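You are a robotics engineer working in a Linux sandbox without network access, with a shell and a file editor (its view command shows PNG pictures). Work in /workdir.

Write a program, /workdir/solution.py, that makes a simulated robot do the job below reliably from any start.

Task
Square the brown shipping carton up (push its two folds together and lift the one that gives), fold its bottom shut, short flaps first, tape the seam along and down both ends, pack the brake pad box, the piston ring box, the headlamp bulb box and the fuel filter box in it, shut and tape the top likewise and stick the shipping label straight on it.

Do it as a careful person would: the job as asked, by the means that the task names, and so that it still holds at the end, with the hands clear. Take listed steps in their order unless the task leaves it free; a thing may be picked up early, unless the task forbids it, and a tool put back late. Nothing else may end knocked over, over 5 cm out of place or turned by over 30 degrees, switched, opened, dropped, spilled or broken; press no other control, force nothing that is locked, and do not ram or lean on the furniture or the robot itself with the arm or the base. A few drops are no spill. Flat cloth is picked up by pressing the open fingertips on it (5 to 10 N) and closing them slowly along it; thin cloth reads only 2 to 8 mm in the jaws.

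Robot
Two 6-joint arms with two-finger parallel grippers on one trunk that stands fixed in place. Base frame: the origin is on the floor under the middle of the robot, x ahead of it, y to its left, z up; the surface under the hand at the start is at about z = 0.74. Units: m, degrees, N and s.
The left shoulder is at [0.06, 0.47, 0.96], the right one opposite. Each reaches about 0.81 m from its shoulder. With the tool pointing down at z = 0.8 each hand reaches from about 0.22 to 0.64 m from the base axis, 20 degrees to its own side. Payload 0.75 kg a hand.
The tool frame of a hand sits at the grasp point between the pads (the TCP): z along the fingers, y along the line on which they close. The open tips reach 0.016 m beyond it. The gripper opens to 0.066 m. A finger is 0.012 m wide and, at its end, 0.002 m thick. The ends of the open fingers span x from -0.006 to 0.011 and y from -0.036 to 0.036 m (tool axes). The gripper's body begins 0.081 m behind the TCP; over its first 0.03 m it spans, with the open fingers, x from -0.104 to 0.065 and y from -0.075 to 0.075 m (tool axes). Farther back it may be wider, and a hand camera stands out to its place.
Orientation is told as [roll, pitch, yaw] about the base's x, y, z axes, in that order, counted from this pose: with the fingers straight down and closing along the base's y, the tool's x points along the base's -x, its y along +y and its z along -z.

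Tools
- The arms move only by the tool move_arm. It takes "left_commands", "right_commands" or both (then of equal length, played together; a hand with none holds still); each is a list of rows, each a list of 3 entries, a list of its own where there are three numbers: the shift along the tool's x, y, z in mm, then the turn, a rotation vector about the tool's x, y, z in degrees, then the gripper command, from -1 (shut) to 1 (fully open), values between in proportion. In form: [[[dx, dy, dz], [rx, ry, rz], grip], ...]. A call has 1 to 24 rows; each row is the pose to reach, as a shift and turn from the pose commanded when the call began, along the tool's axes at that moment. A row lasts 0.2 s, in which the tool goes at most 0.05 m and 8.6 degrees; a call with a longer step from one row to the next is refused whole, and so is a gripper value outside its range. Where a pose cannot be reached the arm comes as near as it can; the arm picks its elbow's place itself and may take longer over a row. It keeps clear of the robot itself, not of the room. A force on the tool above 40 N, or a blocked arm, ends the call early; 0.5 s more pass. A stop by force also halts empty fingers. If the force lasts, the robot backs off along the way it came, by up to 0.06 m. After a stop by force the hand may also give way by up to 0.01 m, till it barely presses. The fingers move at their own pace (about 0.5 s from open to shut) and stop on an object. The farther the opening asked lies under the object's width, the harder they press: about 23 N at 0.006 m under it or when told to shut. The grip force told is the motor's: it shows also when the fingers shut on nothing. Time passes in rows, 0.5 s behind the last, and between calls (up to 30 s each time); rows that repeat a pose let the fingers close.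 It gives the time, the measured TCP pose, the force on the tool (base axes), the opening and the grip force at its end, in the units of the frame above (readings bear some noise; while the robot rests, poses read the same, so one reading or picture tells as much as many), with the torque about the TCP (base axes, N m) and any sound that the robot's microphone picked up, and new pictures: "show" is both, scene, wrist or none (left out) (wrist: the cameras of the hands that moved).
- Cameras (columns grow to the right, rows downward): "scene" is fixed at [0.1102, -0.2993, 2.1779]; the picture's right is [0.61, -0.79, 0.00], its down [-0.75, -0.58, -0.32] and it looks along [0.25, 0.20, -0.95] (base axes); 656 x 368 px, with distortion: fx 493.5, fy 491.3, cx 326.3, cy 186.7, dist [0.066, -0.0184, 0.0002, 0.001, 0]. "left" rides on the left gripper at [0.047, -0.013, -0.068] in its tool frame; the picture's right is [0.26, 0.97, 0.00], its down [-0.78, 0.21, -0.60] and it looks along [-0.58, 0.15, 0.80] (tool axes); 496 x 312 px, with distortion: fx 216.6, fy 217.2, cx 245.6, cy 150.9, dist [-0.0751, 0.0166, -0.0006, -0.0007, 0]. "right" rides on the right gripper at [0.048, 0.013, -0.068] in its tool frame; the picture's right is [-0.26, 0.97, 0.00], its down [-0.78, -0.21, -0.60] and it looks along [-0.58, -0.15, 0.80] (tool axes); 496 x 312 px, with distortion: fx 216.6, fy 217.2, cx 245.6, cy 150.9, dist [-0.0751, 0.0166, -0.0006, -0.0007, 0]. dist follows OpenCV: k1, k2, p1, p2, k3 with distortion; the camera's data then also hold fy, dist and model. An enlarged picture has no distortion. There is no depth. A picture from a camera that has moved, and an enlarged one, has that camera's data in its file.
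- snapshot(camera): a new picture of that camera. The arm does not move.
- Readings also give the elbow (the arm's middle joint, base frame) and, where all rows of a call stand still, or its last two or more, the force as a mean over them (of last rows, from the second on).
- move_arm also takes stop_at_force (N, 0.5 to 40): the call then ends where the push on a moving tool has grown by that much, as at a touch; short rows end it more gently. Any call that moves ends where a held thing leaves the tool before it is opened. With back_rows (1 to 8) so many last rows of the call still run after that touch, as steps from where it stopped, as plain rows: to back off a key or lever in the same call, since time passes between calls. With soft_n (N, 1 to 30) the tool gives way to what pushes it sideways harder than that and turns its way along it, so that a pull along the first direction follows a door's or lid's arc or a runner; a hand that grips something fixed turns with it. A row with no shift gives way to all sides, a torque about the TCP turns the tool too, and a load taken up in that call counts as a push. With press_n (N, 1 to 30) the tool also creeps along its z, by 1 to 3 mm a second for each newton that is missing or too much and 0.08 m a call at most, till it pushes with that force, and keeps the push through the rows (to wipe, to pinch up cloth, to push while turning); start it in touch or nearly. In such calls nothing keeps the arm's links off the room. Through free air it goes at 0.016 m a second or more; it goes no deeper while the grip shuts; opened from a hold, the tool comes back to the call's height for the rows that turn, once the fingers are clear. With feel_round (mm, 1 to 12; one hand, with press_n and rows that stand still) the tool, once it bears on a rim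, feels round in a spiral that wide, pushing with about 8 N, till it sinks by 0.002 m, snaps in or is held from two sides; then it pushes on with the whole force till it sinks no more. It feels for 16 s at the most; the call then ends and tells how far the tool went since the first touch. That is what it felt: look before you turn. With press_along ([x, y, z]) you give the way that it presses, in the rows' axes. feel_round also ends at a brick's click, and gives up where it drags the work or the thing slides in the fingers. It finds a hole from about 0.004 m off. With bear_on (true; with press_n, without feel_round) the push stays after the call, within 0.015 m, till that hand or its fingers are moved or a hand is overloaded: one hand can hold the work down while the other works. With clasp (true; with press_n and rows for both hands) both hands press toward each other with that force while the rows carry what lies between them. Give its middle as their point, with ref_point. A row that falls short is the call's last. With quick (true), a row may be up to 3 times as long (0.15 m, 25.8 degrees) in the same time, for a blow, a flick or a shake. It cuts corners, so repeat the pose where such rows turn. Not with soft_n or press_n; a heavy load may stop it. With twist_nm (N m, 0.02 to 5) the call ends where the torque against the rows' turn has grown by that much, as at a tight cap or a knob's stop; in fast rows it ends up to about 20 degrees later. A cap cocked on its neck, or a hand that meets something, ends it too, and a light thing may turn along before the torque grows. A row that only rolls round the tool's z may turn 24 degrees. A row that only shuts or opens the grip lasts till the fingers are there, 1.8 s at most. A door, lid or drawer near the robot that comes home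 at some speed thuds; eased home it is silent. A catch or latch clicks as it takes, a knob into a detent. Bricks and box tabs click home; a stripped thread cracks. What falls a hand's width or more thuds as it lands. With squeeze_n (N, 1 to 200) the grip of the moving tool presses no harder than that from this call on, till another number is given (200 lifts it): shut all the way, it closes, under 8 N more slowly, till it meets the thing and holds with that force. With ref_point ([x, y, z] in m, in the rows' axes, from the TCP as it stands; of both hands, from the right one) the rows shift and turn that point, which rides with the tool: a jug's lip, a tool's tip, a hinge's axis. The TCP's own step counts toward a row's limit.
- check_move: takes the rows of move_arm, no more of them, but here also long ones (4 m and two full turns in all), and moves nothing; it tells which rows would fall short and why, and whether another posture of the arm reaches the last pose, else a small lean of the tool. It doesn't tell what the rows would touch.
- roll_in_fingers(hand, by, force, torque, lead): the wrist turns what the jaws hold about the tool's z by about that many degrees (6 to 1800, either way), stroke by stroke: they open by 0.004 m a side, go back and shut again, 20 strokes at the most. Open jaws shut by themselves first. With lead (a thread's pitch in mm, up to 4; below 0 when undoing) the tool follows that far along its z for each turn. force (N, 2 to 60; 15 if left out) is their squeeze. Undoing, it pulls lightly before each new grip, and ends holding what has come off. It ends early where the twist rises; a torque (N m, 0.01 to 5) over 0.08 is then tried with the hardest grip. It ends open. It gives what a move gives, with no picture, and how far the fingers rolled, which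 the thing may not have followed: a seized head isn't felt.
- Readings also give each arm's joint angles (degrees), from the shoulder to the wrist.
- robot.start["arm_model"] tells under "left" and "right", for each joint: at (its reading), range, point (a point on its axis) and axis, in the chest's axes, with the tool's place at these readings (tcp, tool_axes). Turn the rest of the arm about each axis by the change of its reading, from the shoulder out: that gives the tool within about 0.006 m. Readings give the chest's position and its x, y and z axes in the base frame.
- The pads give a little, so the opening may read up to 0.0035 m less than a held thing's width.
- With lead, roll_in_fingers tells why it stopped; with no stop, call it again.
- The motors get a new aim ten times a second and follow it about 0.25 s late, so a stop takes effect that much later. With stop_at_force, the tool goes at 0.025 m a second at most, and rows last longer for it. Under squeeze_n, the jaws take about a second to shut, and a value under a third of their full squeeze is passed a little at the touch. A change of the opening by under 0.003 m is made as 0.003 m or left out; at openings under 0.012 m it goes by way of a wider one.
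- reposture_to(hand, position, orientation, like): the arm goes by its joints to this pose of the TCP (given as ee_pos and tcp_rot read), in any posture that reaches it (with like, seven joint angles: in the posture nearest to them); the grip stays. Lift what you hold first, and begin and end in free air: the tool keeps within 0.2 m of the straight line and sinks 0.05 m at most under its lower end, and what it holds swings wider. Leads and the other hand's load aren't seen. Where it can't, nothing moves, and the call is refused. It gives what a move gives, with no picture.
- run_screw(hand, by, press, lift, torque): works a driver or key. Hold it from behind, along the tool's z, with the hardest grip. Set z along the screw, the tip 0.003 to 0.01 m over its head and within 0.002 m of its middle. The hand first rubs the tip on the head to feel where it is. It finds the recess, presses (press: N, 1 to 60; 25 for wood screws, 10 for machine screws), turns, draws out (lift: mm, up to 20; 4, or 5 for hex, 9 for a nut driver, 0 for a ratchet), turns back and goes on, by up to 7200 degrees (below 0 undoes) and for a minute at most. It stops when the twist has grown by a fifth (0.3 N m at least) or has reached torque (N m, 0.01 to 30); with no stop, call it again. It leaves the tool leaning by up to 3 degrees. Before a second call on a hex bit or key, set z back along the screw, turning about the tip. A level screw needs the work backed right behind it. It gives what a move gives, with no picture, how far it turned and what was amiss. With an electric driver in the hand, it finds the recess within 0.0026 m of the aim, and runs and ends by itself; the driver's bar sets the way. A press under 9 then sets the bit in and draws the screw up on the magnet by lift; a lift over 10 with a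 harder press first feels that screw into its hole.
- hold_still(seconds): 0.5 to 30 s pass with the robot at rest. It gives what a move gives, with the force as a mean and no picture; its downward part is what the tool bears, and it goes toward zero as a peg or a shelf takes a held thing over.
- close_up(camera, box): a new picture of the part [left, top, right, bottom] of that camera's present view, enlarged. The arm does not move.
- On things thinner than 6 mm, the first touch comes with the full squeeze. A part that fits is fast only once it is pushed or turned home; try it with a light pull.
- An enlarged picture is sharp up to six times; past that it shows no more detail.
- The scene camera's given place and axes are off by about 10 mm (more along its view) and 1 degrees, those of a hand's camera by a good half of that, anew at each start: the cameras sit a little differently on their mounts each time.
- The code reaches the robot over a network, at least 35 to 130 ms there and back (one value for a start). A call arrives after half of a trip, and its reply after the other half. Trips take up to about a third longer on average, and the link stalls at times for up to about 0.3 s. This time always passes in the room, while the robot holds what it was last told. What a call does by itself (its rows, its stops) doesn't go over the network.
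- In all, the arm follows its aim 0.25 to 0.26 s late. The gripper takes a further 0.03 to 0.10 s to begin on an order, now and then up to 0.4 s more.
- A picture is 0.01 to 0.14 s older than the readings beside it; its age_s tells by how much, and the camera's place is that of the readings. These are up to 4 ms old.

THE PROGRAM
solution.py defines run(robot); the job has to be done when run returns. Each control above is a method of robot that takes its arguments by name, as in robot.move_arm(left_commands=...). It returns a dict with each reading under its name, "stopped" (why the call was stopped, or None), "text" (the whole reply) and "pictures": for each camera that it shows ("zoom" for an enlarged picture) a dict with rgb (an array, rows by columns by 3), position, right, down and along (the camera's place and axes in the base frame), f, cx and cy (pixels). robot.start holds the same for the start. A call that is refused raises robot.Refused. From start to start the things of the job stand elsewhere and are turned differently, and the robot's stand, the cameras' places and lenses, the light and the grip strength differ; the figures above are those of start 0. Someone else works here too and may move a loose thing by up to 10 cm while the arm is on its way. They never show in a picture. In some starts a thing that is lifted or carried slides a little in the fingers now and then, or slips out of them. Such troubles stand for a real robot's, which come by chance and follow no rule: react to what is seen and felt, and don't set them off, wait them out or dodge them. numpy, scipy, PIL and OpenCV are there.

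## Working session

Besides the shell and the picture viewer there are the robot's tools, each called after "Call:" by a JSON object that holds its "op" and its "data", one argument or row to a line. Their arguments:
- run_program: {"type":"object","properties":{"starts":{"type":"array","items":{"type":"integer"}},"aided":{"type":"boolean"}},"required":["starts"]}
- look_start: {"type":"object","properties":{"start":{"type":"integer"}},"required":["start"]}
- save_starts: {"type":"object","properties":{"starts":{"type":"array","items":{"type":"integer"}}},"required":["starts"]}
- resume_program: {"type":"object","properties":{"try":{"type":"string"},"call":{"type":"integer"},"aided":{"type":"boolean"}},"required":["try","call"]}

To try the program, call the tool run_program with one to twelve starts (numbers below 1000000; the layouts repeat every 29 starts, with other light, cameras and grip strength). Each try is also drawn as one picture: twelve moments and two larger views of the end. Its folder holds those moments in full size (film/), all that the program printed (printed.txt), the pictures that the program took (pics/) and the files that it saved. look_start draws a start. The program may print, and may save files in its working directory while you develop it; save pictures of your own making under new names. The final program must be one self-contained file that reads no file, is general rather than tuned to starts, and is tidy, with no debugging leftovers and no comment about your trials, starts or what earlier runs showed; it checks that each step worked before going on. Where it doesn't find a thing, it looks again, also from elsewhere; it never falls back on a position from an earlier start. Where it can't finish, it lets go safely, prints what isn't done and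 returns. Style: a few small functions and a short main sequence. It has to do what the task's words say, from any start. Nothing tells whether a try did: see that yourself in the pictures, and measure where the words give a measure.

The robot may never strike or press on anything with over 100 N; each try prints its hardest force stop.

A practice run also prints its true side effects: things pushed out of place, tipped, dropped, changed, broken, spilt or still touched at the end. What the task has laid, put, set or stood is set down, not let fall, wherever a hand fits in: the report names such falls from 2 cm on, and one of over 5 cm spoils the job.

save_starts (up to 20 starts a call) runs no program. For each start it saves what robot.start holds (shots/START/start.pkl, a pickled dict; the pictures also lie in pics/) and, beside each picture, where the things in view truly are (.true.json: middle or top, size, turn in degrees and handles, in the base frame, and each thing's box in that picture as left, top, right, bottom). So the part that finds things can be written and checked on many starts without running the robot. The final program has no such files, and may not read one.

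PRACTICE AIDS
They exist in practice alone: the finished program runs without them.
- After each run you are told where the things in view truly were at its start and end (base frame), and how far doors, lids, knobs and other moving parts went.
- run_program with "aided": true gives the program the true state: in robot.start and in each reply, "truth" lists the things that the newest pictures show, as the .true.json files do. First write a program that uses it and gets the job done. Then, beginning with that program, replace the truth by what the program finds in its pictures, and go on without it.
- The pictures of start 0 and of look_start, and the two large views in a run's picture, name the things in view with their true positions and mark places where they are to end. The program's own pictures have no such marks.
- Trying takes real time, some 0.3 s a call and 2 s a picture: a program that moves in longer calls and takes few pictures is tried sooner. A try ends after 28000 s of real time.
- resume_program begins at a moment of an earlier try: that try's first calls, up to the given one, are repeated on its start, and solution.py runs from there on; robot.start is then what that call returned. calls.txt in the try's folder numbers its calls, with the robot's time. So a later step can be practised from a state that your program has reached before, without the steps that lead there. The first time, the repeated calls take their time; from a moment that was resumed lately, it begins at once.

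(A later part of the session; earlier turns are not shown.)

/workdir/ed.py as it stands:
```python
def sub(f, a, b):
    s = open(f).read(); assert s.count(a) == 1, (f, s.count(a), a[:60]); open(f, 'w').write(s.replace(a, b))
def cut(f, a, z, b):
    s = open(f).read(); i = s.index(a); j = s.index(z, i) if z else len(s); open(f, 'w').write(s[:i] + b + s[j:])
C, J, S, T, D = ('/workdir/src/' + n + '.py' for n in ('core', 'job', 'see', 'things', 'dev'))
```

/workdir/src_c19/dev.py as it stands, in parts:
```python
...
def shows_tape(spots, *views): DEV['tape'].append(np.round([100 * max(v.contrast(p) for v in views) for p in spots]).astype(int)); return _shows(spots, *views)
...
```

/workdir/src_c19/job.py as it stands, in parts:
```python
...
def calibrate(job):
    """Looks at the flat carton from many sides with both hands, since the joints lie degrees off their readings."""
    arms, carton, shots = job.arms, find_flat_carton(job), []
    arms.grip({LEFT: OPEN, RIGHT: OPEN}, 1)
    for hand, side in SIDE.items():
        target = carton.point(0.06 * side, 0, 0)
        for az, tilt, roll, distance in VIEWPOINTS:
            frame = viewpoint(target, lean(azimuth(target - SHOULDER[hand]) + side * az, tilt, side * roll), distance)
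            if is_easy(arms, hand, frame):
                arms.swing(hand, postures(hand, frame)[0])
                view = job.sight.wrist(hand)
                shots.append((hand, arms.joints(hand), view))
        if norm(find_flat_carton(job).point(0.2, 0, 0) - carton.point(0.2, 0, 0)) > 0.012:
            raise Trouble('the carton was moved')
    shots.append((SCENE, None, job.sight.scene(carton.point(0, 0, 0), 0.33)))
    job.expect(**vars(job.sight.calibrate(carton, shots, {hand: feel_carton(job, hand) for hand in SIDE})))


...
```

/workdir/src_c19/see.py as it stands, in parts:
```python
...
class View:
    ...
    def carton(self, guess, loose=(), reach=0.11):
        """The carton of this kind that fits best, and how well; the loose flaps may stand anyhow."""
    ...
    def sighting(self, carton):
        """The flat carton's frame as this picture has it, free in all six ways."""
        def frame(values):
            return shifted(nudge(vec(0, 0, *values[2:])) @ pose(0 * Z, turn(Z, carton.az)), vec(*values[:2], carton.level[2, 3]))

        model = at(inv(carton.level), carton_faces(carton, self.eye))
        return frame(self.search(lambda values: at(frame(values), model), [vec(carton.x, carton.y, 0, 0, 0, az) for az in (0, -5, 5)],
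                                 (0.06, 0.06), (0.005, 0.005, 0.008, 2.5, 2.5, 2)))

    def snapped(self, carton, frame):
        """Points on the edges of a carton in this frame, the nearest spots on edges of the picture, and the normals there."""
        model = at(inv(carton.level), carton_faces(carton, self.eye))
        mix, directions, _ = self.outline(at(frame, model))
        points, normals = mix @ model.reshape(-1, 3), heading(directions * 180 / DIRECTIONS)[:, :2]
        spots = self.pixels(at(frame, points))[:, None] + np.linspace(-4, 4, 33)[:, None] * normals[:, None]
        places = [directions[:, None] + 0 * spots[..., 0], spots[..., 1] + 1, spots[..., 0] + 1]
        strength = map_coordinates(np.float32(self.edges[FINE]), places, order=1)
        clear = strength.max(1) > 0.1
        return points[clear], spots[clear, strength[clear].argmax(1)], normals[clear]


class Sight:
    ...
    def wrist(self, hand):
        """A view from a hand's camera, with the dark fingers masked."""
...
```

View /workdir/v/a.png

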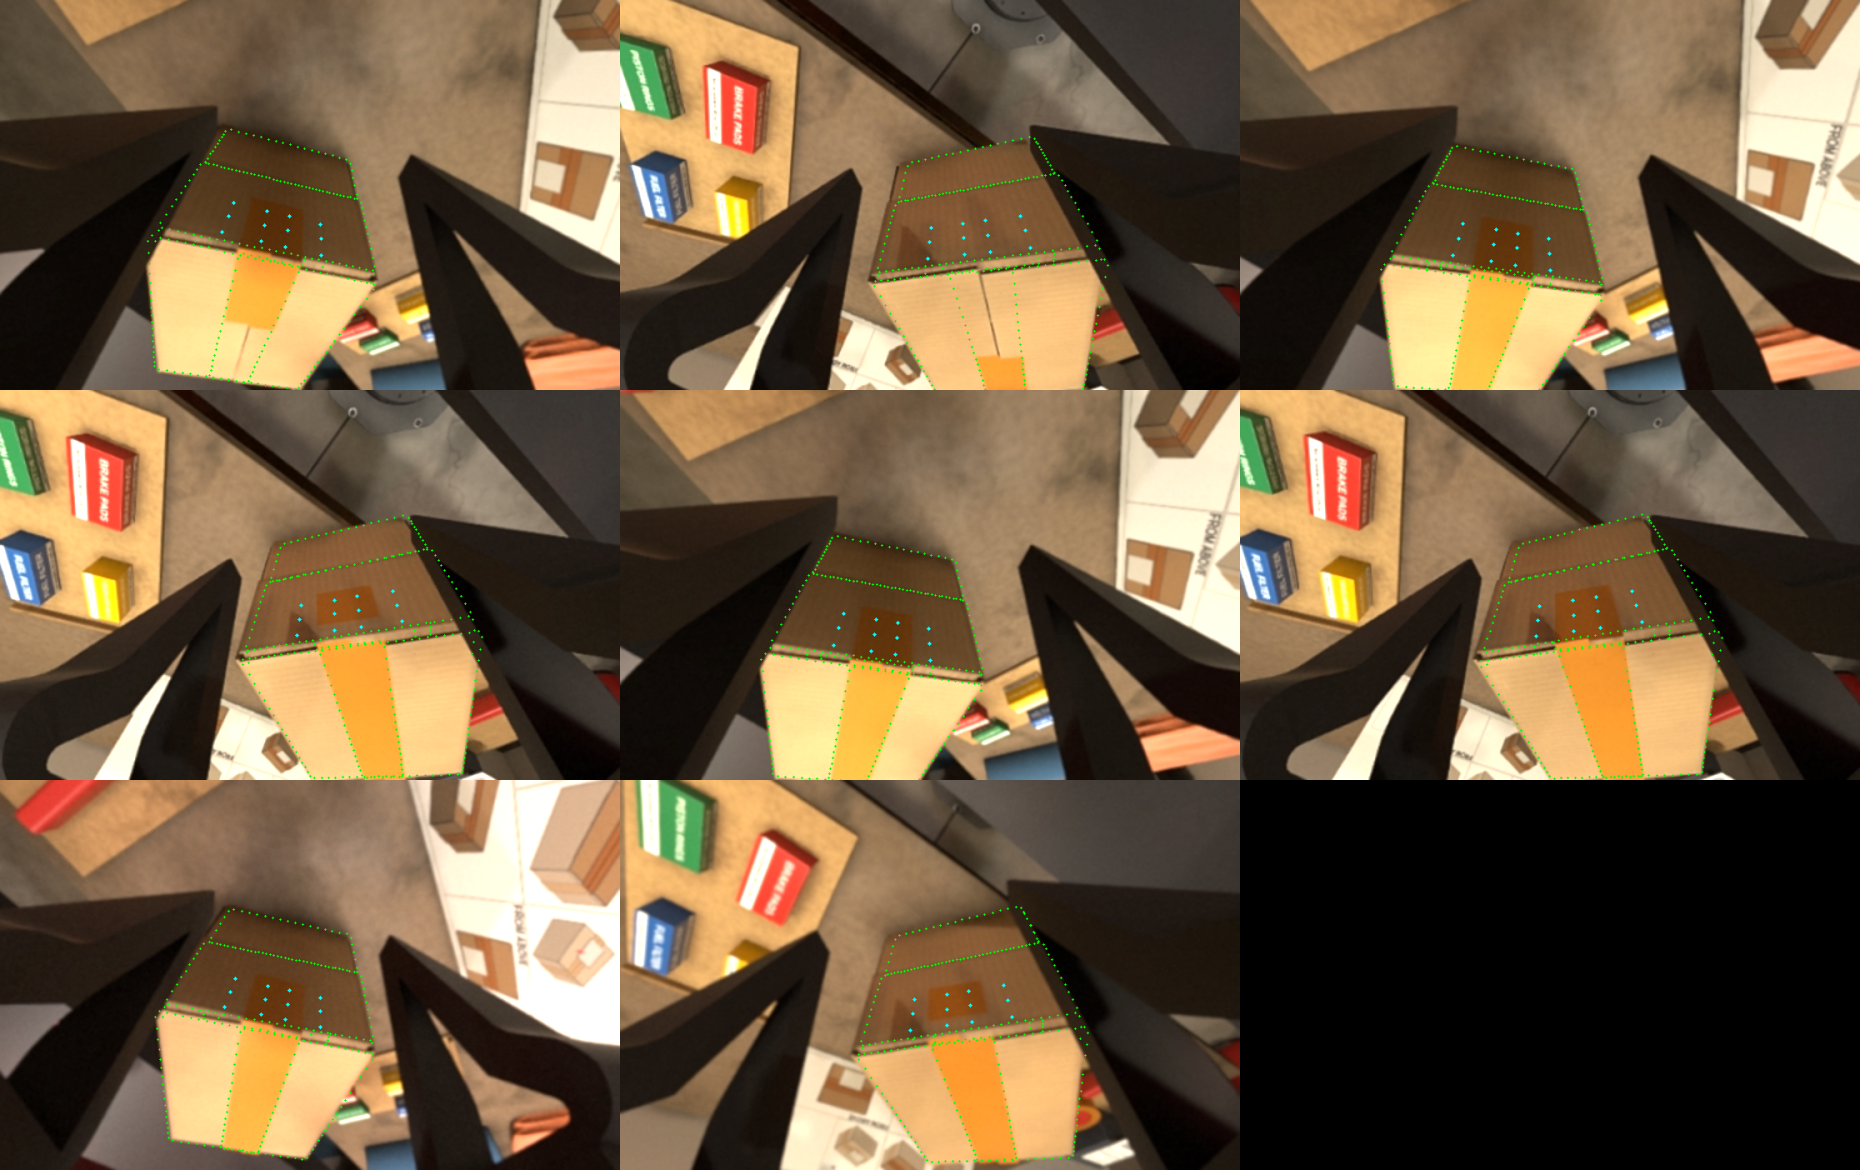

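```bash
cd /workdir; python3 - <<'E'
from ed import *
sub(S, '''        """The flat carton's frame as this picture has it, free in all six ways."""''', '''        """The carton's frame as this picture has it, free in all six ways."""''')
sub(S, '''    def snapped(self, carton, frame):
''', '''    def align(self, carton):
        """Moves the camera to where the picture shows it to be from the carton."""
        self.frame = carton.level @ inv(self.sighting(carton)) @ self.frame

    def snapped(self, carton, frame):
''')
sub(J, '''        view = job.sight.wrist(hand)
        if not shows_tape(''', '''        view = job.sight.wrist(hand)
        view.align(carton)
        if not shows_tape(''')
E
ls runs/*/*_right.pkl | sed 's#/[0-9]*_# #' | sort | uniq -c | awk '{print $3}' | sort | uniq -c;  ls runs/*/*pack*_right.pkl runs/*/*put_in*_right.pkl 2>/dev/null| wc -l; ls runs/*/*pack*_right.pkl | cut -d/ -f2 | uniq -c | tr '\n' ' '; ls runs/183_start1010/pics | grep png | awk -F_ '$1>540 && $1<720' | tr '\n' ' '
```

```text
      1 start118/0031_survey_right.pkl
      1 start118/0035_survey_right.pkl
      1 start118/0038_survey_right.pkl
      1 start118/0041_survey_right.pkl
      1 start118/0044_survey_right.pkl
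      1 start118/0049_survey_right.pkl
      1 start118/0095_square_up_right.pkl
      1 start118/0408_is_sealed_right.pkl
      1 start118/0490_is_sealed_right.pkl
      1 start118/0565_is_sealed_right.pkl
      1 start118/0653_pack_right.pkl
      1 start118/0657_pack_right.pkl
      1 start118/0663_pack_right.pkl
      1 start118/0688_pack_right.pkl
      1 start118/0695_pack_right.pkl
      1 start118/0699_pack_right.pkl
      1 start118/0706_pack_right.pkl
      1 start118/0729_pack_right.pkl
      1 start118/0736_pack_right.pkl
      1 start118/0740_pack_right.pkl
      1 start118/0762_pack_right.pkl
      1 start118/0787_pack_right.pkl
      1 start118/0794_pack_right.pkl
      1 start118/0798_pack_right.pkl
      1 start118/0806_pack_right.pkl
      1 start118/0827_pack_right.pkl
      1 start118/1085_is_sealed_right.pkl
      1 start120/0037_survey_right.pkl
      1 start120/0041_survey_right.pkl
      1 start120/0044_survey_right.pkl
      1 start120/0047_survey_right.pkl
      1 start120/0051_survey_right.pkl
      1 start120/0054_survey_right.pkl
      1 start120/0059_survey_right.pkl
      1 start120/0106_square_up_right.pkl
      1 start120/0418_is_sealed_right.pkl
      1 start120/0504_pack_right.pkl
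      1 start120/0508_pack_right.pkl
      1 start120/0516_pack_right.pkl
      1 start120/0537_pack_right.pkl
      1 start120/0544_pack_right.pkl
      1 start120/0548_pack_right.pkl
      1 start120/0556_pack_right.pkl
      1 start120/0578_pack_right.pkl
      1 start120/0585_pack_right.pkl
      1 start120/0589_pack_right.pkl
      1 start120/0609_pack_right.pkl
      1 start120/0630_pack_right.pkl
      1 start120/0637_pack_right.pkl
      1 start120/0641_pack_right.pkl
      1 start120/0647_pack_right.pkl
      1 start120/0667_pack_right.pkl
      1 start120/0924_is_sealed_right.pkl
      1 start120/0987_is_sealed_right.pkl
      1 start122/0037_survey_right.pkl
      1 start122/0041_survey_right.pkl
      1 start122/0044_survey_right.pkl
      1 start122/0047_survey_right.pkl
      1 start122/0051_survey_right.pkl
      1 start122/0054_survey_right.pkl
      1 start122/0059_survey_right.pkl
      1 start122/0105_square_up_right.pkl
      1 start122/0399_is_sealed_right.pkl
      1 start122/0488_pack_right.pkl
      1 start122/0492_pack_right.pkl
      1 start122/0500_pack_right.pkl
      1 start122/0503_pack_right.pkl
      1 start122/0527_pack_right.pkl
      1 start122/0534_pack_right.pkl
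      1 start122/0538_pack_right.pkl
      1 start122/0543_pack_right.pkl
      1 start122/0566_pack_right.pkl
      1 start122/0573_pack_right.pkl
      1 start122/0577_pack_right.pkl
      1 start122/0600_pack_right.pkl
      1 start122/0622_pack_right.pkl
      1 start122/0629_pack_right.pkl
      1 start122/0633_pack_right.pkl
      1 start122/0639_pack_right.pkl
      1 start122/0661_pack_right.pkl
      1 start122/0921_is_sealed_right.pkl
      1 start123/0031_survey_right.pkl
      1 start123/0035_survey_right.pkl
      1 start123/0038_survey_right.pkl
      1 start123/0041_survey_right.pkl
      1 start123/0044_survey_right.pkl
      1 start123/0049_survey_right.pkl
      1 start123/0094_square_up_right.pkl
      1 start123/0406_is_sealed_right.pkl
      1 start123/0493_pack_right.pkl
      1 start123/0497_pack_right.pkl
      1 start123/0503_pack_right.pkl
      1 start123/0524_pack_right.pkl
      1 start123/0531_pack_right.pkl
      1 start123/0535_pack_right.pkl
      1 start123/0541_pack_right.pkl
      1 start123/0561_pack_right.pkl
      1 start123/0568_pack_right.pkl
      1 start123/0572_pack_right.pkl
      1 start123/0596_pack_right.pkl
      1 start123/0619_pack_right.pkl
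      1 start123/0626_pack_right.pkl
      1 start123/0630_pack_right.pkl
      1 start123/0638_pack_right.pkl
      1 start123/0659_pack_right.pkl
      1 start123/0924_is_sealed_right.pkl
      1 start124/0037_survey_right.pkl
      1 start124/0041_survey_right.pkl
      1 start124/0044_survey_right.pkl
      1 start124/0047_survey_right.pkl
      1 start124/0051_survey_right.pkl
      1 start124/0054_survey_right.pkl
      1 start124/0059_survey_right.pkl
      1 start124/0106_square_up_right.pkl
      1 start124/0408_is_sealed_right.pkl
      1 start124/0494_pack_right.pkl
      1 start124/0498_pack_right.pkl
      1 start124/0503_pack_right.pkl
      1 start124/0527_pack_right.pkl
      1 start124/0534_pack_right.pkl
      1 start124/0538_pack_right.pkl
      1 start124/0546_pack_right.pkl
      1 start124/0569_pack_right.pkl
      1 start124/0576_pack_right.pkl
      1 start124/0580_pack_right.pkl
      1 start124/0603_pack_right.pkl
      1 start124/0621_pack_right.pkl
      1 start124/0628_pack_right.pkl
      1 start124/0632_pack_right.pkl
      1 start124/0638_pack_right.pkl
      1 start124/0659_pack_right.pkl
      1 start124/0916_is_sealed_right.pkl
      1 start125/0040_survey_right.pkl
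      1 start125/0044_survey_right.pkl
      1 start125/0047_survey_right.pkl
      1 start125/0050_survey_right.pkl
      1 start125/0054_survey_right.pkl
      1 start125/0057_survey_right.pkl
      1 start125/0062_survey_right.pkl
      1 start125/0108_square_up_right.pkl
      1 start125/0411_is_sealed_right.pkl
      1 start125/0498_pack_right.pkl
      1 start125/0502_pack_right.pkl
      1 start125/0510_pack_right.pkl
      1 start125/0531_pack_right.pkl
      1 start125/0538_pack_right.pkl
      1 start125/0542_pack_right.pkl
      1 start125/0546_pack_right.pkl
      1 start125/0554_pack_right.pkl
      1 start125/0576_pack_right.pkl
      1 start125/0583_pack_right.pkl
      1 start125/0587_pack_right.pkl
      1 start125/0610_pack_right.pkl
      1 start125/0631_pack_right.pkl
      1 start125/0638_pack_right.pkl
      1 start125/0642_pack_right.pkl
      1 start125/0650_pack_right.pkl
      1 start125/0672_pack_right.pkl
      1 start125/0971_is_sealed_right.pkl
      1 start125/1055_is_sealed_right.pkl
      1 start127/0036_survey_right.pkl
      1 start127/0037_survey_right.pkl
      1 start127/0040_survey_right.pkl
      1 start127/0041_survey_right.pkl
      1 start127/0043_survey_right.pkl
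      1 start127/0044_survey_right.pkl
      1 start127/0046_survey_right.pkl
      1 start127/0047_survey_right.pkl
      1 start127/0050_survey_right.pkl
      1 start127/0051_survey_right.pkl
      1 start127/0053_survey_right.pkl
      1 start127/0054_survey_right.pkl
      1 start127/0058_survey_right.pkl
      1 start127/0059_survey_right.pkl
      1 start127/0161_square_up_right.pkl
      1 start128/0032_survey_right.pkl
      1 start128/0036_survey_right.pkl
      1 start128/0039_survey_right.pkl
      1 start128/0042_survey_right.pkl
      1 start128/0046_survey_right.pkl
      1 start128/0049_survey_right.pkl
      1 start128/0054_survey_right.pkl
      1 start128/0103_square_up_right.pkl
      1 start128/0425_is_sealed_right.pkl
      1 start128/0514_pack_right.pkl
      1 start128/0518_pack_right.pkl
      1 start128/0526_pack_right.pkl
      1 start128/0548_pack_right.pkl
      1 start128/0556_pack_right.pkl
      1 start128/0560_pack_right.pkl
      1 start128/0567_pack_right.pkl
      1 start128/0590_pack_right.pkl
      1 start128/0598_pack_right.pkl
      1 start128/0602_pack_right.pkl
      1 start128/0625_pack_right.pkl
      1 start128/0645_pack_right.pkl
      1 start128/0653_pack_right.pkl
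      1 start128/0657_pack_right.pkl
      1 start128/0664_pack_right.pkl
      1 start128/0685_pack_right.pkl
      1 start128/0951_is_sealed_right.pkl
      1 start13/0037_survey_right.pkl
      1 start13/0041_survey_right.pkl
      1 start13/0044_survey_right.pkl
      1 start13/0047_survey_right.pkl
      1 start13/0050_survey_right.pkl
      1 start13/0055_survey_right.pkl
      1 start13/0094_square_up_right.pkl
      1 start130/0037_survey_right.pkl
      1 start130/0038_survey_right.pkl
      1 start130/0041_survey_right.pkl
      1 start130/0042_survey_right.pkl
      1 start130/0044_survey_right.pkl
      1 start130/0045_survey_right.pkl
      1 start130/0047_survey_right.pkl
      1 start130/0048_survey_right.pkl
      1 start130/0050_survey_right.pkl
      1 start130/0051_survey_right.pkl
      1 start130/0055_survey_right.pkl
      1 start130/0056_survey_right.pkl
      1 start130/0115_square_up_right.pkl
      1 start130/0129_square_up_right.pkl
      1 start130/0419_is_sealed_right.pkl
      1 start130/0505_pack_right.pkl
      1 start130/0509_pack_right.pkl
      1 start130/0515_pack_right.pkl
      1 start130/0518_pack_right.pkl
      1 start130/0538_pack_right.pkl
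      1 start130/0545_pack_right.pkl
      1 start130/0549_pack_right.pkl
      1 start130/0555_pack_right.pkl
      1 start130/0575_pack_right.pkl
      1 start130/0582_pack_right.pkl
      1 start130/0586_pack_right.pkl
      1 start130/0605_pack_right.pkl
      1 start130/0626_pack_right.pkl
      1 start130/0633_pack_right.pkl
      1 start130/0637_pack_right.pkl
      1 start130/0643_pack_right.pkl
      1 start130/0664_pack_right.pkl
      1 start130/0919_is_sealed_right.pkl
      1 start132/0033_survey_right.pkl
      1 start132/0034_survey_right.pkl
      1 start132/0037_survey_right.pkl
      1 start132/0038_survey_right.pkl
      1 start132/0040_survey_right.pkl
      1 start132/0041_survey_right.pkl
      1 start132/0043_survey_right.pkl
      1 start132/0044_survey_right.pkl
      1 start132/0047_survey_right.pkl
      1 start132/0048_survey_right.pkl
      1 start132/0050_survey_right.pkl
      1 start132/0051_survey_right.pkl
      1 start132/0055_survey_right.pkl
      1 start132/0056_survey_right.pkl
      1 start132/0228_square_up_right.pkl
      1 start132/0526_is_sealed_right.pkl
      1 start132/0611_pack_right.pkl
      1 start132/0615_pack_right.pkl
      1 start132/0621_pack_right.pkl
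      1 start132/0643_pack_right.pkl
      1 start132/0650_pack_right.pkl
      1 start132/0654_pack_right.pkl
      1 start132/0662_pack_right.pkl
      1 start132/0685_pack_right.pkl
      1 start132/0692_pack_right.pkl
      1 start132/0696_pack_right.pkl
      1 start132/0719_pack_right.pkl
      1 start132/0744_pack_right.pkl
      1 start132/0751_pack_right.pkl
      1 start132/0755_pack_right.pkl
      1 start132/0761_pack_right.pkl
      1 start132/0782_pack_right.pkl
      1 start132/1038_is_sealed_right.pkl
      1 start133/0033_survey_right.pkl
      1 start133/0037_survey_right.pkl
      1 start133/0040_survey_right.pkl
      1 start133/0043_survey_right.pkl
      1 start133/0047_survey_right.pkl
      1 start133/0050_survey_right.pkl
      1 start133/0055_survey_right.pkl
      1 start133/0102_square_up_right.pkl
      1 start133/0401_is_sealed_right.pkl
      1 start133/0486_pack_right.pkl
      1 start133/0490_pack_right.pkl
      1 start133/0496_pack_right.pkl
      1 start133/0517_pack_right.pkl
      1 start133/0521_pack_right.pkl
      1 start133/0525_pack_right.pkl
      1 start133/0529_pack_right.pkl
      1 start133/0533_pack_right.pkl
      1 start133/0537_pack_right.pkl
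      1 start133/0541_pack_right.pkl
      1 start133/0545_pack_right.pkl
      1 start133/0549_pack_right.pkl
      1 start133/0553_pack_right.pkl
      1 start143/0036_survey_right.pkl
      1 start143/0039_survey_right.pkl
      1 start143/0042_survey_right.pkl
      1 start143/0045_survey_right.pkl
      1 start143/0048_survey_right.pkl
      1 start143/0053_survey_right.pkl
      1 start143/0100_square_up_right.pkl
      1 start143/0391_is_sealed_right.pkl
      1 start143/0478_pack_right.pkl
      1 start143/0482_pack_right.pkl
      1 start143/0490_pack_right.pkl
      1 start143/0511_pack_right.pkl
      1 start143/0518_pack_right.pkl
      1 start143/0522_pack_right.pkl
      1 start143/0528_pack_right.pkl
      1 start143/0550_pack_right.pkl
      1 start143/0557_pack_right.pkl
      1 start143/0561_pack_right.pkl
      1 start143/0584_pack_right.pkl
      1 start143/0590_pack_right.pkl
      1 start143/0613_pack_right.pkl
      1 start143/0620_pack_right.pkl
      1 start143/0624_pack_right.pkl
      1 start143/0632_pack_right.pkl
      1 start143/0655_pack_right.pkl
      1 start143/0908_is_sealed_right.pkl
      1 start15/0007_survey_right.pkl
      1 start15/0011_survey_right.pkl
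      1 start23/0033_survey_right.pkl
      1 start23/0037_survey_right.pkl
      1 start23/0040_survey_right.pkl
      1 start23/0043_survey_right.pkl
      1 start23/0047_survey_right.pkl
      1 start23/0050_survey_right.pkl
      1 start23/0055_survey_right.pkl
      1 start23/0147_square_up_right.pkl
      1 start25/0031_survey_right.pkl
      1 start25/0035_survey_right.pkl
      1 start25/0038_survey_right.pkl
      1 start25/0041_survey_right.pkl
      1 start25/0044_survey_right.pkl
      1 start25/0049_survey_right.pkl
      1 start25/0096_square_up_right.pkl
      1 start25/0327_is_sealed_right.pkl
      1 start25/0383_is_sealed_right.pkl
      1 start25/0416_is_sealed_right.pkl
      1 start25/0466_is_sealed_right.pkl
      1 start25/0528_is_sealed_right.pkl
      1 start27/0032_survey_right.pkl
      1 start27/0035_survey_right.pkl
      1 start27/0038_survey_right.pkl
      1 start27/0041_survey_right.pkl
      1 start27/0044_survey_right.pkl
      1 start27/0049_survey_right.pkl
      1 start27/0199_square_up_right.pkl
      1 start27/0227_square_up_right.pkl
      1 start27/0256_square_up_right.pkl
      1 start27/0273_square_up_right.pkl
      1 start27/0280_square_up_right.pkl
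      1 start27/0304_square_up_right.pkl
      1 start27/0314_square_up_right.pkl
      1 start27/0355_square_up_right.pkl
      1 start27/0400_square_up_right.pkl
      1 start28/0038_survey_right.pkl
      1 start28/0042_survey_right.pkl
      1 start28/0045_survey_right.pkl
      1 start28/0048_survey_right.pkl
      1 start28/0052_survey_right.pkl
      1 start28/0055_survey_right.pkl
      1 start28/0060_survey_right.pkl
      1 start28/0123_square_up_right.pkl
      1 start28/0200_fold_short_flaps_right.pkl
      1 start28/0204_fold_short_flaps_right.pkl
      1 start28/0224_fold_short_flaps_right.pkl
      1 start28/0230_fold_short_flaps_right.pkl
      1 start3/0038_survey_right.pkl
      1 start3/0042_survey_right.pkl
      1 start3/0046_survey_right.pkl
      1 start3/0049_survey_right.pkl
      1 start3/0052_survey_right.pkl
      1 start3/0057_survey_right.pkl
      1 start3/0095_square_up_right.pkl
      1 start3/0492_pack_right.pkl
      1 start3/0496_pack_right.pkl
      1 start3/0502_pack_right.pkl
      1 start3/0507_pack_right.pkl
      1 start3/0510_pack_right.pkl
      1 start3/0528_pack_right.pkl
      1 start3/0532_pack_right.pkl
      1 start3/0535_pack_right.pkl
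      1 start3/0539_pack_right.pkl
      1 start3/0543_pack_right.pkl
      1 start3/0547_pack_right.pkl
      1 start3/0567_pack_right.pkl
      1 start3/0568_pack_right.pkl
      1 start3/0571_pack_right.pkl
      1 start3/0575_pack_right.pkl
      1 start3/0579_pack_right.pkl
      1 start3/0583_pack_right.pkl
      1 start3/0587_pack_right.pkl
      1 start3/0591_pack_right.pkl
      1 start3/0595_pack_right.pkl
      1 start3/0599_pack_right.pkl
      1 start3/0603_pack_right.pkl
      1 start3/0619_pack_right.pkl
      1 start3/0626_pack_right.pkl
      1 start3/0630_pack_right.pkl
      1 start3/0638_pack_right.pkl
      1 start3/0657_pack_right.pkl
      1 start34/0039_survey_right.pkl
      1 start34/0043_survey_right.pkl
      1 start34/0046_survey_right.pkl
      1 start34/0049_survey_right.pkl
      1 start34/0053_survey_right.pkl
      1 start34/0056_survey_right.pkl
      1 start34/0061_survey_right.pkl
      1 start34/0109_square_up_right.pkl
      1 start34/0159_square_up_right.pkl
      1 start34/0295_square_up_right.pkl
      1 start34/0412_is_sealed_right.pkl
      1 start34/0498_pack_right.pkl
      1 start34/0502_pack_right.pkl
      1 start34/0508_pack_right.pkl
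      1 start34/0512_pack_right.pkl
      1 start34/0533_pack_right.pkl
      1 start34/0540_pack_right.pkl
      1 start34/0544_pack_right.pkl
      1 start34/0545_is_sealed_right.pkl
      1 start34/0552_pack_right.pkl
      1 start34/0573_pack_right.pkl
      1 start34/0580_pack_right.pkl
      1 start34/0584_pack_right.pkl
      1 start34/0603_pack_right.pkl
      1 start34/0625_pack_right.pkl
      1 start34/0632_pack_right.pkl
      1 start34/0636_pack_right.pkl
      1 start34/0644_pack_right.pkl
      1 start34/0663_pack_right.pkl
      1 start34/0705_is_sealed_right.pkl
      1 start34/0824_is_sealed_right.pkl
      1 start34/0913_pack_right.pkl
      1 start34/0917_pack_right.pkl
      1 start34/0918_is_sealed_right.pkl
      1 start34/0923_pack_right.pkl
      1 start34/0944_pack_right.pkl
      1 start34/0951_pack_right.pkl
      1 start34/0955_pack_right.pkl
      1 start34/0963_pack_right.pkl
      1 start34/0985_pack_right.pkl
      1 start34/0992_pack_right.pkl
      1 start34/0996_pack_right.pkl
      1 start34/1015_pack_right.pkl
      1 start34/1036_pack_right.pkl
      1 start34/1043_pack_right.pkl
      1 start34/1047_pack_right.pkl
      1 start34/1053_pack_right.pkl
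      1 start34/1072_pack_right.pkl
      1 start34/1263_is_sealed_right.pkl
      1 start34/1371_is_sealed_right.pkl
      1 start34/1480_is_sealed_right.pkl
      1 start42/0038_survey_right.pkl
      1 start42/0042_survey_right.pkl
      1 start42/0046_survey_right.pkl
      1 start42/0049_survey_right.pkl
      1 start42/0054_survey_right.pkl
      1 start42/0093_square_up_right.pkl
      1 start42/0333_is_sealed_right.pkl
      1 start42/0453_is_sealed_right.pkl
      1 start42/0571_is_sealed_right.pkl
      1 start44/0039_survey_right.pkl
      1 start44/0043_survey_right.pkl
      1 start44/0047_survey_right.pkl
      1 start44/0051_survey_right.pkl
      1 start44/0055_survey_right.pkl
      1 start44/0120_square_up_right.pkl
      1 start44/0202_fold_short_flaps_right.pkl
      1 start44/0206_fold_short_flaps_right.pkl
      1 start44/0525_is_sealed_right.pkl
      1 start5/0037_survey_right.pkl
      1 start5/0041_survey_right.pkl
      1 start5/0044_survey_right.pkl
      1 start5/0047_survey_right.pkl
      1 start5/0051_survey_right.pkl
      1 start5/0054_survey_right.pkl
      1 start5/0059_survey_right.pkl
      1 start5/0104_square_up_right.pkl
      1 start56/0037_survey_right.pkl
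      1 start56/0040_survey_right.pkl
      1 start56/0043_survey_right.pkl
      1 start56/0046_survey_right.pkl
      1 start56/0049_survey_right.pkl
      1 start56/0054_survey_right.pkl
      1 start56/0099_square_up_right.pkl
      1 start56/0103_square_up_right.pkl
      1 start56/0127_square_up_right.pkl
      1 start56/0130_square_up_right.pkl
      1 start56/0155_square_up_right.pkl
      1 start56/0156_square_up_right.pkl
      1 start56/0167_square_up_right.pkl
      1 start56/0183_square_up_right.pkl
      1 start56/0198_square_up_right.pkl
      1 start56/0210_square_up_right.pkl
      1 start56/0214_square_up_right.pkl
      1 start56/0228_square_up_right.pkl
      1 start56/0241_square_up_right.pkl
      1 start56/0255_square_up_right.pkl
      1 start56/0268_square_up_right.pkl
      1 start56/0293_square_up_right.pkl
      1 start56/0320_square_up_right.pkl
      1 start56/0345_square_up_right.pkl
      1 start56/0500_is_sealed_right.pkl
      1 start56/0591_pack_right.pkl
      1 start56/0595_pack_right.pkl
      1 start56/0598_pack_right.pkl
      1 start56/0602_pack_right.pkl
      1 start56/0604_pack_right.pkl
      1 start56/0616_pack_right.pkl
      1 start56/0622_pack_right.pkl
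      1 start56/0629_pack_right.pkl
      1 start56/0633_pack_right.pkl
      1 start56/0639_pack_right.pkl
      1 start56/0643_pack_right.pkl
      1 start56/0648_pack_right.pkl
      1 start56/0654_pack_right.pkl
      1 start56/0664_pack_right.pkl
      1 start56/0669_pack_right.pkl
      1 start56/0670_pack_right.pkl
      1 start56/0676_pack_right.pkl
      1 start56/0680_pack_right.pkl
      1 start56/0682_pack_right.pkl
      1 start56/0700_pack_right.pkl
      1 start56/0718_pack_right.pkl
      1 start56/0723_pack_right.pkl
      1 start56/0727_pack_right.pkl
      1 start56/0729_pack_right.pkl
      1 start56/0731_pack_right.pkl
      1 start56/0735_pack_right.pkl
      1 start56/0742_pack_right.pkl
      1 start56/0746_pack_right.pkl
      1 start56/0754_pack_right.pkl
      1 start56/0770_pack_right.pkl
      1 start56/0778_pack_right.pkl
      1 start56/0813_pack_right.pkl
      1 start56/0823_pack_right.pkl
      1 start56/0829_pack_right.pkl
      1 start56/0840_pack_right.pkl
      1 start56/0876_pack_right.pkl
      1 start58/0038_survey_right.pkl
      1 start58/0042_survey_right.pkl
      1 start58/0045_survey_right.pkl
      1 start58/0048_survey_right.pkl
      1 start58/0052_survey_right.pkl
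      1 start58/0055_survey_right.pkl
      1 start58/0060_survey_right.pkl
      1 start58/0106_square_up_right.pkl
      1 start58/0401_is_sealed_right.pkl
      1 start58/0485_pack_right.pkl
      1 start58/0489_pack_right.pkl
      1 start58/0495_pack_right.pkl
      1 start58/0514_pack_right.pkl
      1 start58/0521_pack_right.pkl
      1 start58/0525_pack_right.pkl
      1 start58/0531_pack_right.pkl
      1 start58/0535_pack_right.pkl
      1 start58/0556_pack_right.pkl
      1 start58/0563_pack_right.pkl
      1 start58/0567_pack_right.pkl
      1 start58/0588_pack_right.pkl
      1 start58/0609_pack_right.pkl
      1 start58/0616_pack_right.pkl
      1 start58/0620_pack_right.pkl
      1 start58/0626_pack_right.pkl
      1 start58/0648_pack_right.pkl
      1 start58/0993_is_sealed_right.pkl
      1 start59/0034_survey_right.pkl
      1 start59/0038_survey_right.pkl
      1 start59/0041_survey_right.pkl
      1 start59/0044_survey_right.pkl
      1 start59/0048_survey_right.pkl
      1 start59/0051_survey_right.pkl
      1 start59/0056_survey_right.pkl
      1 start59/0096_square_up_right.pkl
      1 start59/0396_is_sealed_right.pkl
      1 start59/0468_is_sealed_right.pkl
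      1 start59/0555_pack_right.pkl
      1 start59/0559_pack_right.pkl
      1 start59/0563_pack_right.pkl
      1 start59/0568_pack_right.pkl
      1 start59/0574_pack_right.pkl
      1 start59/0595_pack_right.pkl
      1 start59/0602_pack_right.pkl
      1 start59/0606_pack_right.pkl
      1 start59/0612_pack_right.pkl
      1 start59/0616_pack_right.pkl
      1 start59/0640_pack_right.pkl
      1 start59/0647_pack_right.pkl
      1 start59/0651_pack_right.pkl
      1 start59/0669_pack_right.pkl
      1 start59/0693_pack_right.pkl
      1 start59/0700_pack_right.pkl
      1 start59/0704_pack_right.pkl
      1 start59/0710_pack_right.pkl
      1 start59/0729_pack_right.pkl
      1 start59/0981_is_sealed_right.pkl
      1 start62/0007_survey_right.pkl
      1 start62/0011_survey_right.pkl
      1 start68/0038_survey_right.pkl
      1 start68/0042_survey_right.pkl
      1 start68/0045_survey_right.pkl
      1 start68/0048_survey_right.pkl
      1 start68/0051_survey_right.pkl
      1 start68/0056_survey_right.pkl
      1 start68/0096_square_up_right.pkl
      1 start68/0401_is_sealed_right.pkl
      1 start68/0489_pack_right.pkl
      1 start68/0493_pack_right.pkl
      1 start68/0499_pack_right.pkl
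      1 start68/0519_pack_right.pkl
      1 start68/0526_pack_right.pkl
      1 start68/0530_pack_right.pkl
      1 start68/0536_pack_right.pkl
      1 start68/0557_pack_right.pkl
      1 start68/0564_pack_right.pkl
      1 start68/0568_pack_right.pkl
      1 start68/0588_pack_right.pkl
      1 start68/0609_pack_right.pkl
      1 start68/0616_pack_right.pkl
      1 start68/0620_pack_right.pkl
      1 start68/0627_pack_right.pkl
      1 start68/0645_pack_right.pkl
      1 start68/0903_is_sealed_right.pkl
      1 start71/0037_survey_right.pkl
      1 start71/0041_survey_right.pkl
      1 start71/0045_survey_right.pkl
      1 start71/0048_survey_right.pkl
      1 start71/0053_survey_right.pkl
      1 start71/0092_square_up_right.pkl
      1 start71/0387_is_sealed_right.pkl
      1 start73/0037_survey_right.pkl
      1 start73/0041_survey_right.pkl
      1 start73/0045_survey_right.pkl
      1 start73/0049_survey_right.pkl
      1 start73/0054_survey_right.pkl
      1 start73/0101_square_up_right.pkl
      1 start73/0437_is_sealed_right.pkl
      1 start73/0526_pack_right.pkl
      1 start73/0530_pack_right.pkl
      1 start73/0536_pack_right.pkl
      1 start73/0556_pack_right.pkl
      1 start73/0563_pack_right.pkl
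      1 start73/0567_pack_right.pkl
      1 start73/0573_pack_right.pkl
      1 start73/0594_pack_right.pkl
      1 start73/0601_pack_right.pkl
      1 start73/0605_pack_right.pkl
      1 start73/0625_pack_right.pkl
      1 start73/0633_pack_right.pkl
      1 start73/0655_pack_right.pkl
      1 start73/0675_pack_right.pkl
      1 start73/0682_pack_right.pkl
      1 start73/0686_pack_right.pkl
      1 start73/0692_pack_right.pkl
      1 start73/0711_pack_right.pkl
      1 start73/0973_is_sealed_right.pkl
      1 start8/0039_survey_right.pkl
      1 start8/0043_survey_right.pkl
      1 start8/0046_survey_right.pkl
      1 start8/0049_survey_right.pkl
      1 start8/0053_survey_right.pkl
      1 start8/0056_survey_right.pkl
      1 start8/0061_survey_right.pkl
      1 start8/0100_square_up_right.pkl
      1 start80/0033_survey_right.pkl
      1 start80/0037_survey_right.pkl
      1 start80/0040_survey_right.pkl
      1 start80/0043_survey_right.pkl
      1 start80/0047_survey_right.pkl
      1 start80/0050_survey_right.pkl
      1 start80/0055_survey_right.pkl
      1 start80/0117_square_up_right.pkl
      1 start80/0413_is_sealed_right.pkl
      1 start80/0495_pack_right.pkl
      1 start80/0499_pack_right.pkl
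      1 start80/0505_pack_right.pkl
      1 start80/0525_pack_right.pkl
      1 start80/0532_pack_right.pkl
      1 start80/0536_pack_right.pkl
      1 start80/0544_pack_right.pkl
      1 start80/0564_pack_right.pkl
      1 start80/0571_pack_right.pkl
      1 start80/0575_pack_right.pkl
      1 start80/0593_pack_right.pkl
      1 start80/0613_pack_right.pkl
      1 start80/0620_pack_right.pkl
      1 start80/0624_pack_right.pkl
      1 start80/0630_pack_right.pkl
      1 start80/0650_pack_right.pkl
      1 start80/0904_is_sealed_right.pkl
      1 start86/0038_survey_right.pkl
      1 start86/0042_survey_right.pkl
      1 start86/0045_survey_right.pkl
      1 start86/0048_survey_right.pkl
      1 start86/0051_survey_right.pkl
      1 start86/0054_survey_right.pkl
      1 start86/0059_survey_right.pkl
      1 start86/0150_square_up_right.pkl
      1 start86/0467_is_sealed_right.pkl
      1 start86/0577_pack_right.pkl
      1 start86/0581_pack_right.pkl
      1 start86/0589_pack_right.pkl
      1 start86/0611_pack_right.pkl
      1 start86/0618_pack_right.pkl
      1 start86/0622_pack_right.pkl
      1 start86/0628_pack_right.pkl
      1 start86/0632_pack_right.pkl
      1 start86/0638_pack_right.pkl
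      1 start86/0646_pack_right.pkl
      1 start86/0654_pack_right.pkl
      1 start86/0658_pack_right.pkl
      1 start86/0664_pack_right.pkl
      1 start86/0672_pack_right.pkl
      1 start86/0678_pack_right.pkl
      1 start86/0684_pack_right.pkl
      1 start86/0690_pack_right.pkl
      1 start86/0702_pack_right.pkl
      1 start86/0710_pack_right.pkl
      1 start86/0713_pack_right.pkl
      1 start86/0721_pack_right.pkl
387
     16 133_start3      17 135_start3      16 139_start34      17 151_start34      21 151_start56      17 151_start58      19 151_start59      16 151_start68      18 151_start73      16 151_start80      21 151_start86      16 152_start56      16 153_start118      16 153_start124      16 154_start120      17 154_start122      16 154_start123      17 154_start125      16 154_start128      17 154_start130      16 154_start132      13 154_start133      17 154_start143 543_zoom.png 544_zoom.png 548_left.png 552_right.png 559_zoom.png 564_left.png 570_left.png 623_zoom.png 624_zoom.png 628_left.png 633_right.png 635_zoom.png 645_zoom.png 670_zoom.png 671_zoom.png 679_zoom.png 690_zoom.png 691_zoom.png 701_zoom.png 712_zoom.png 714_zoom.png 718_right.png 
```

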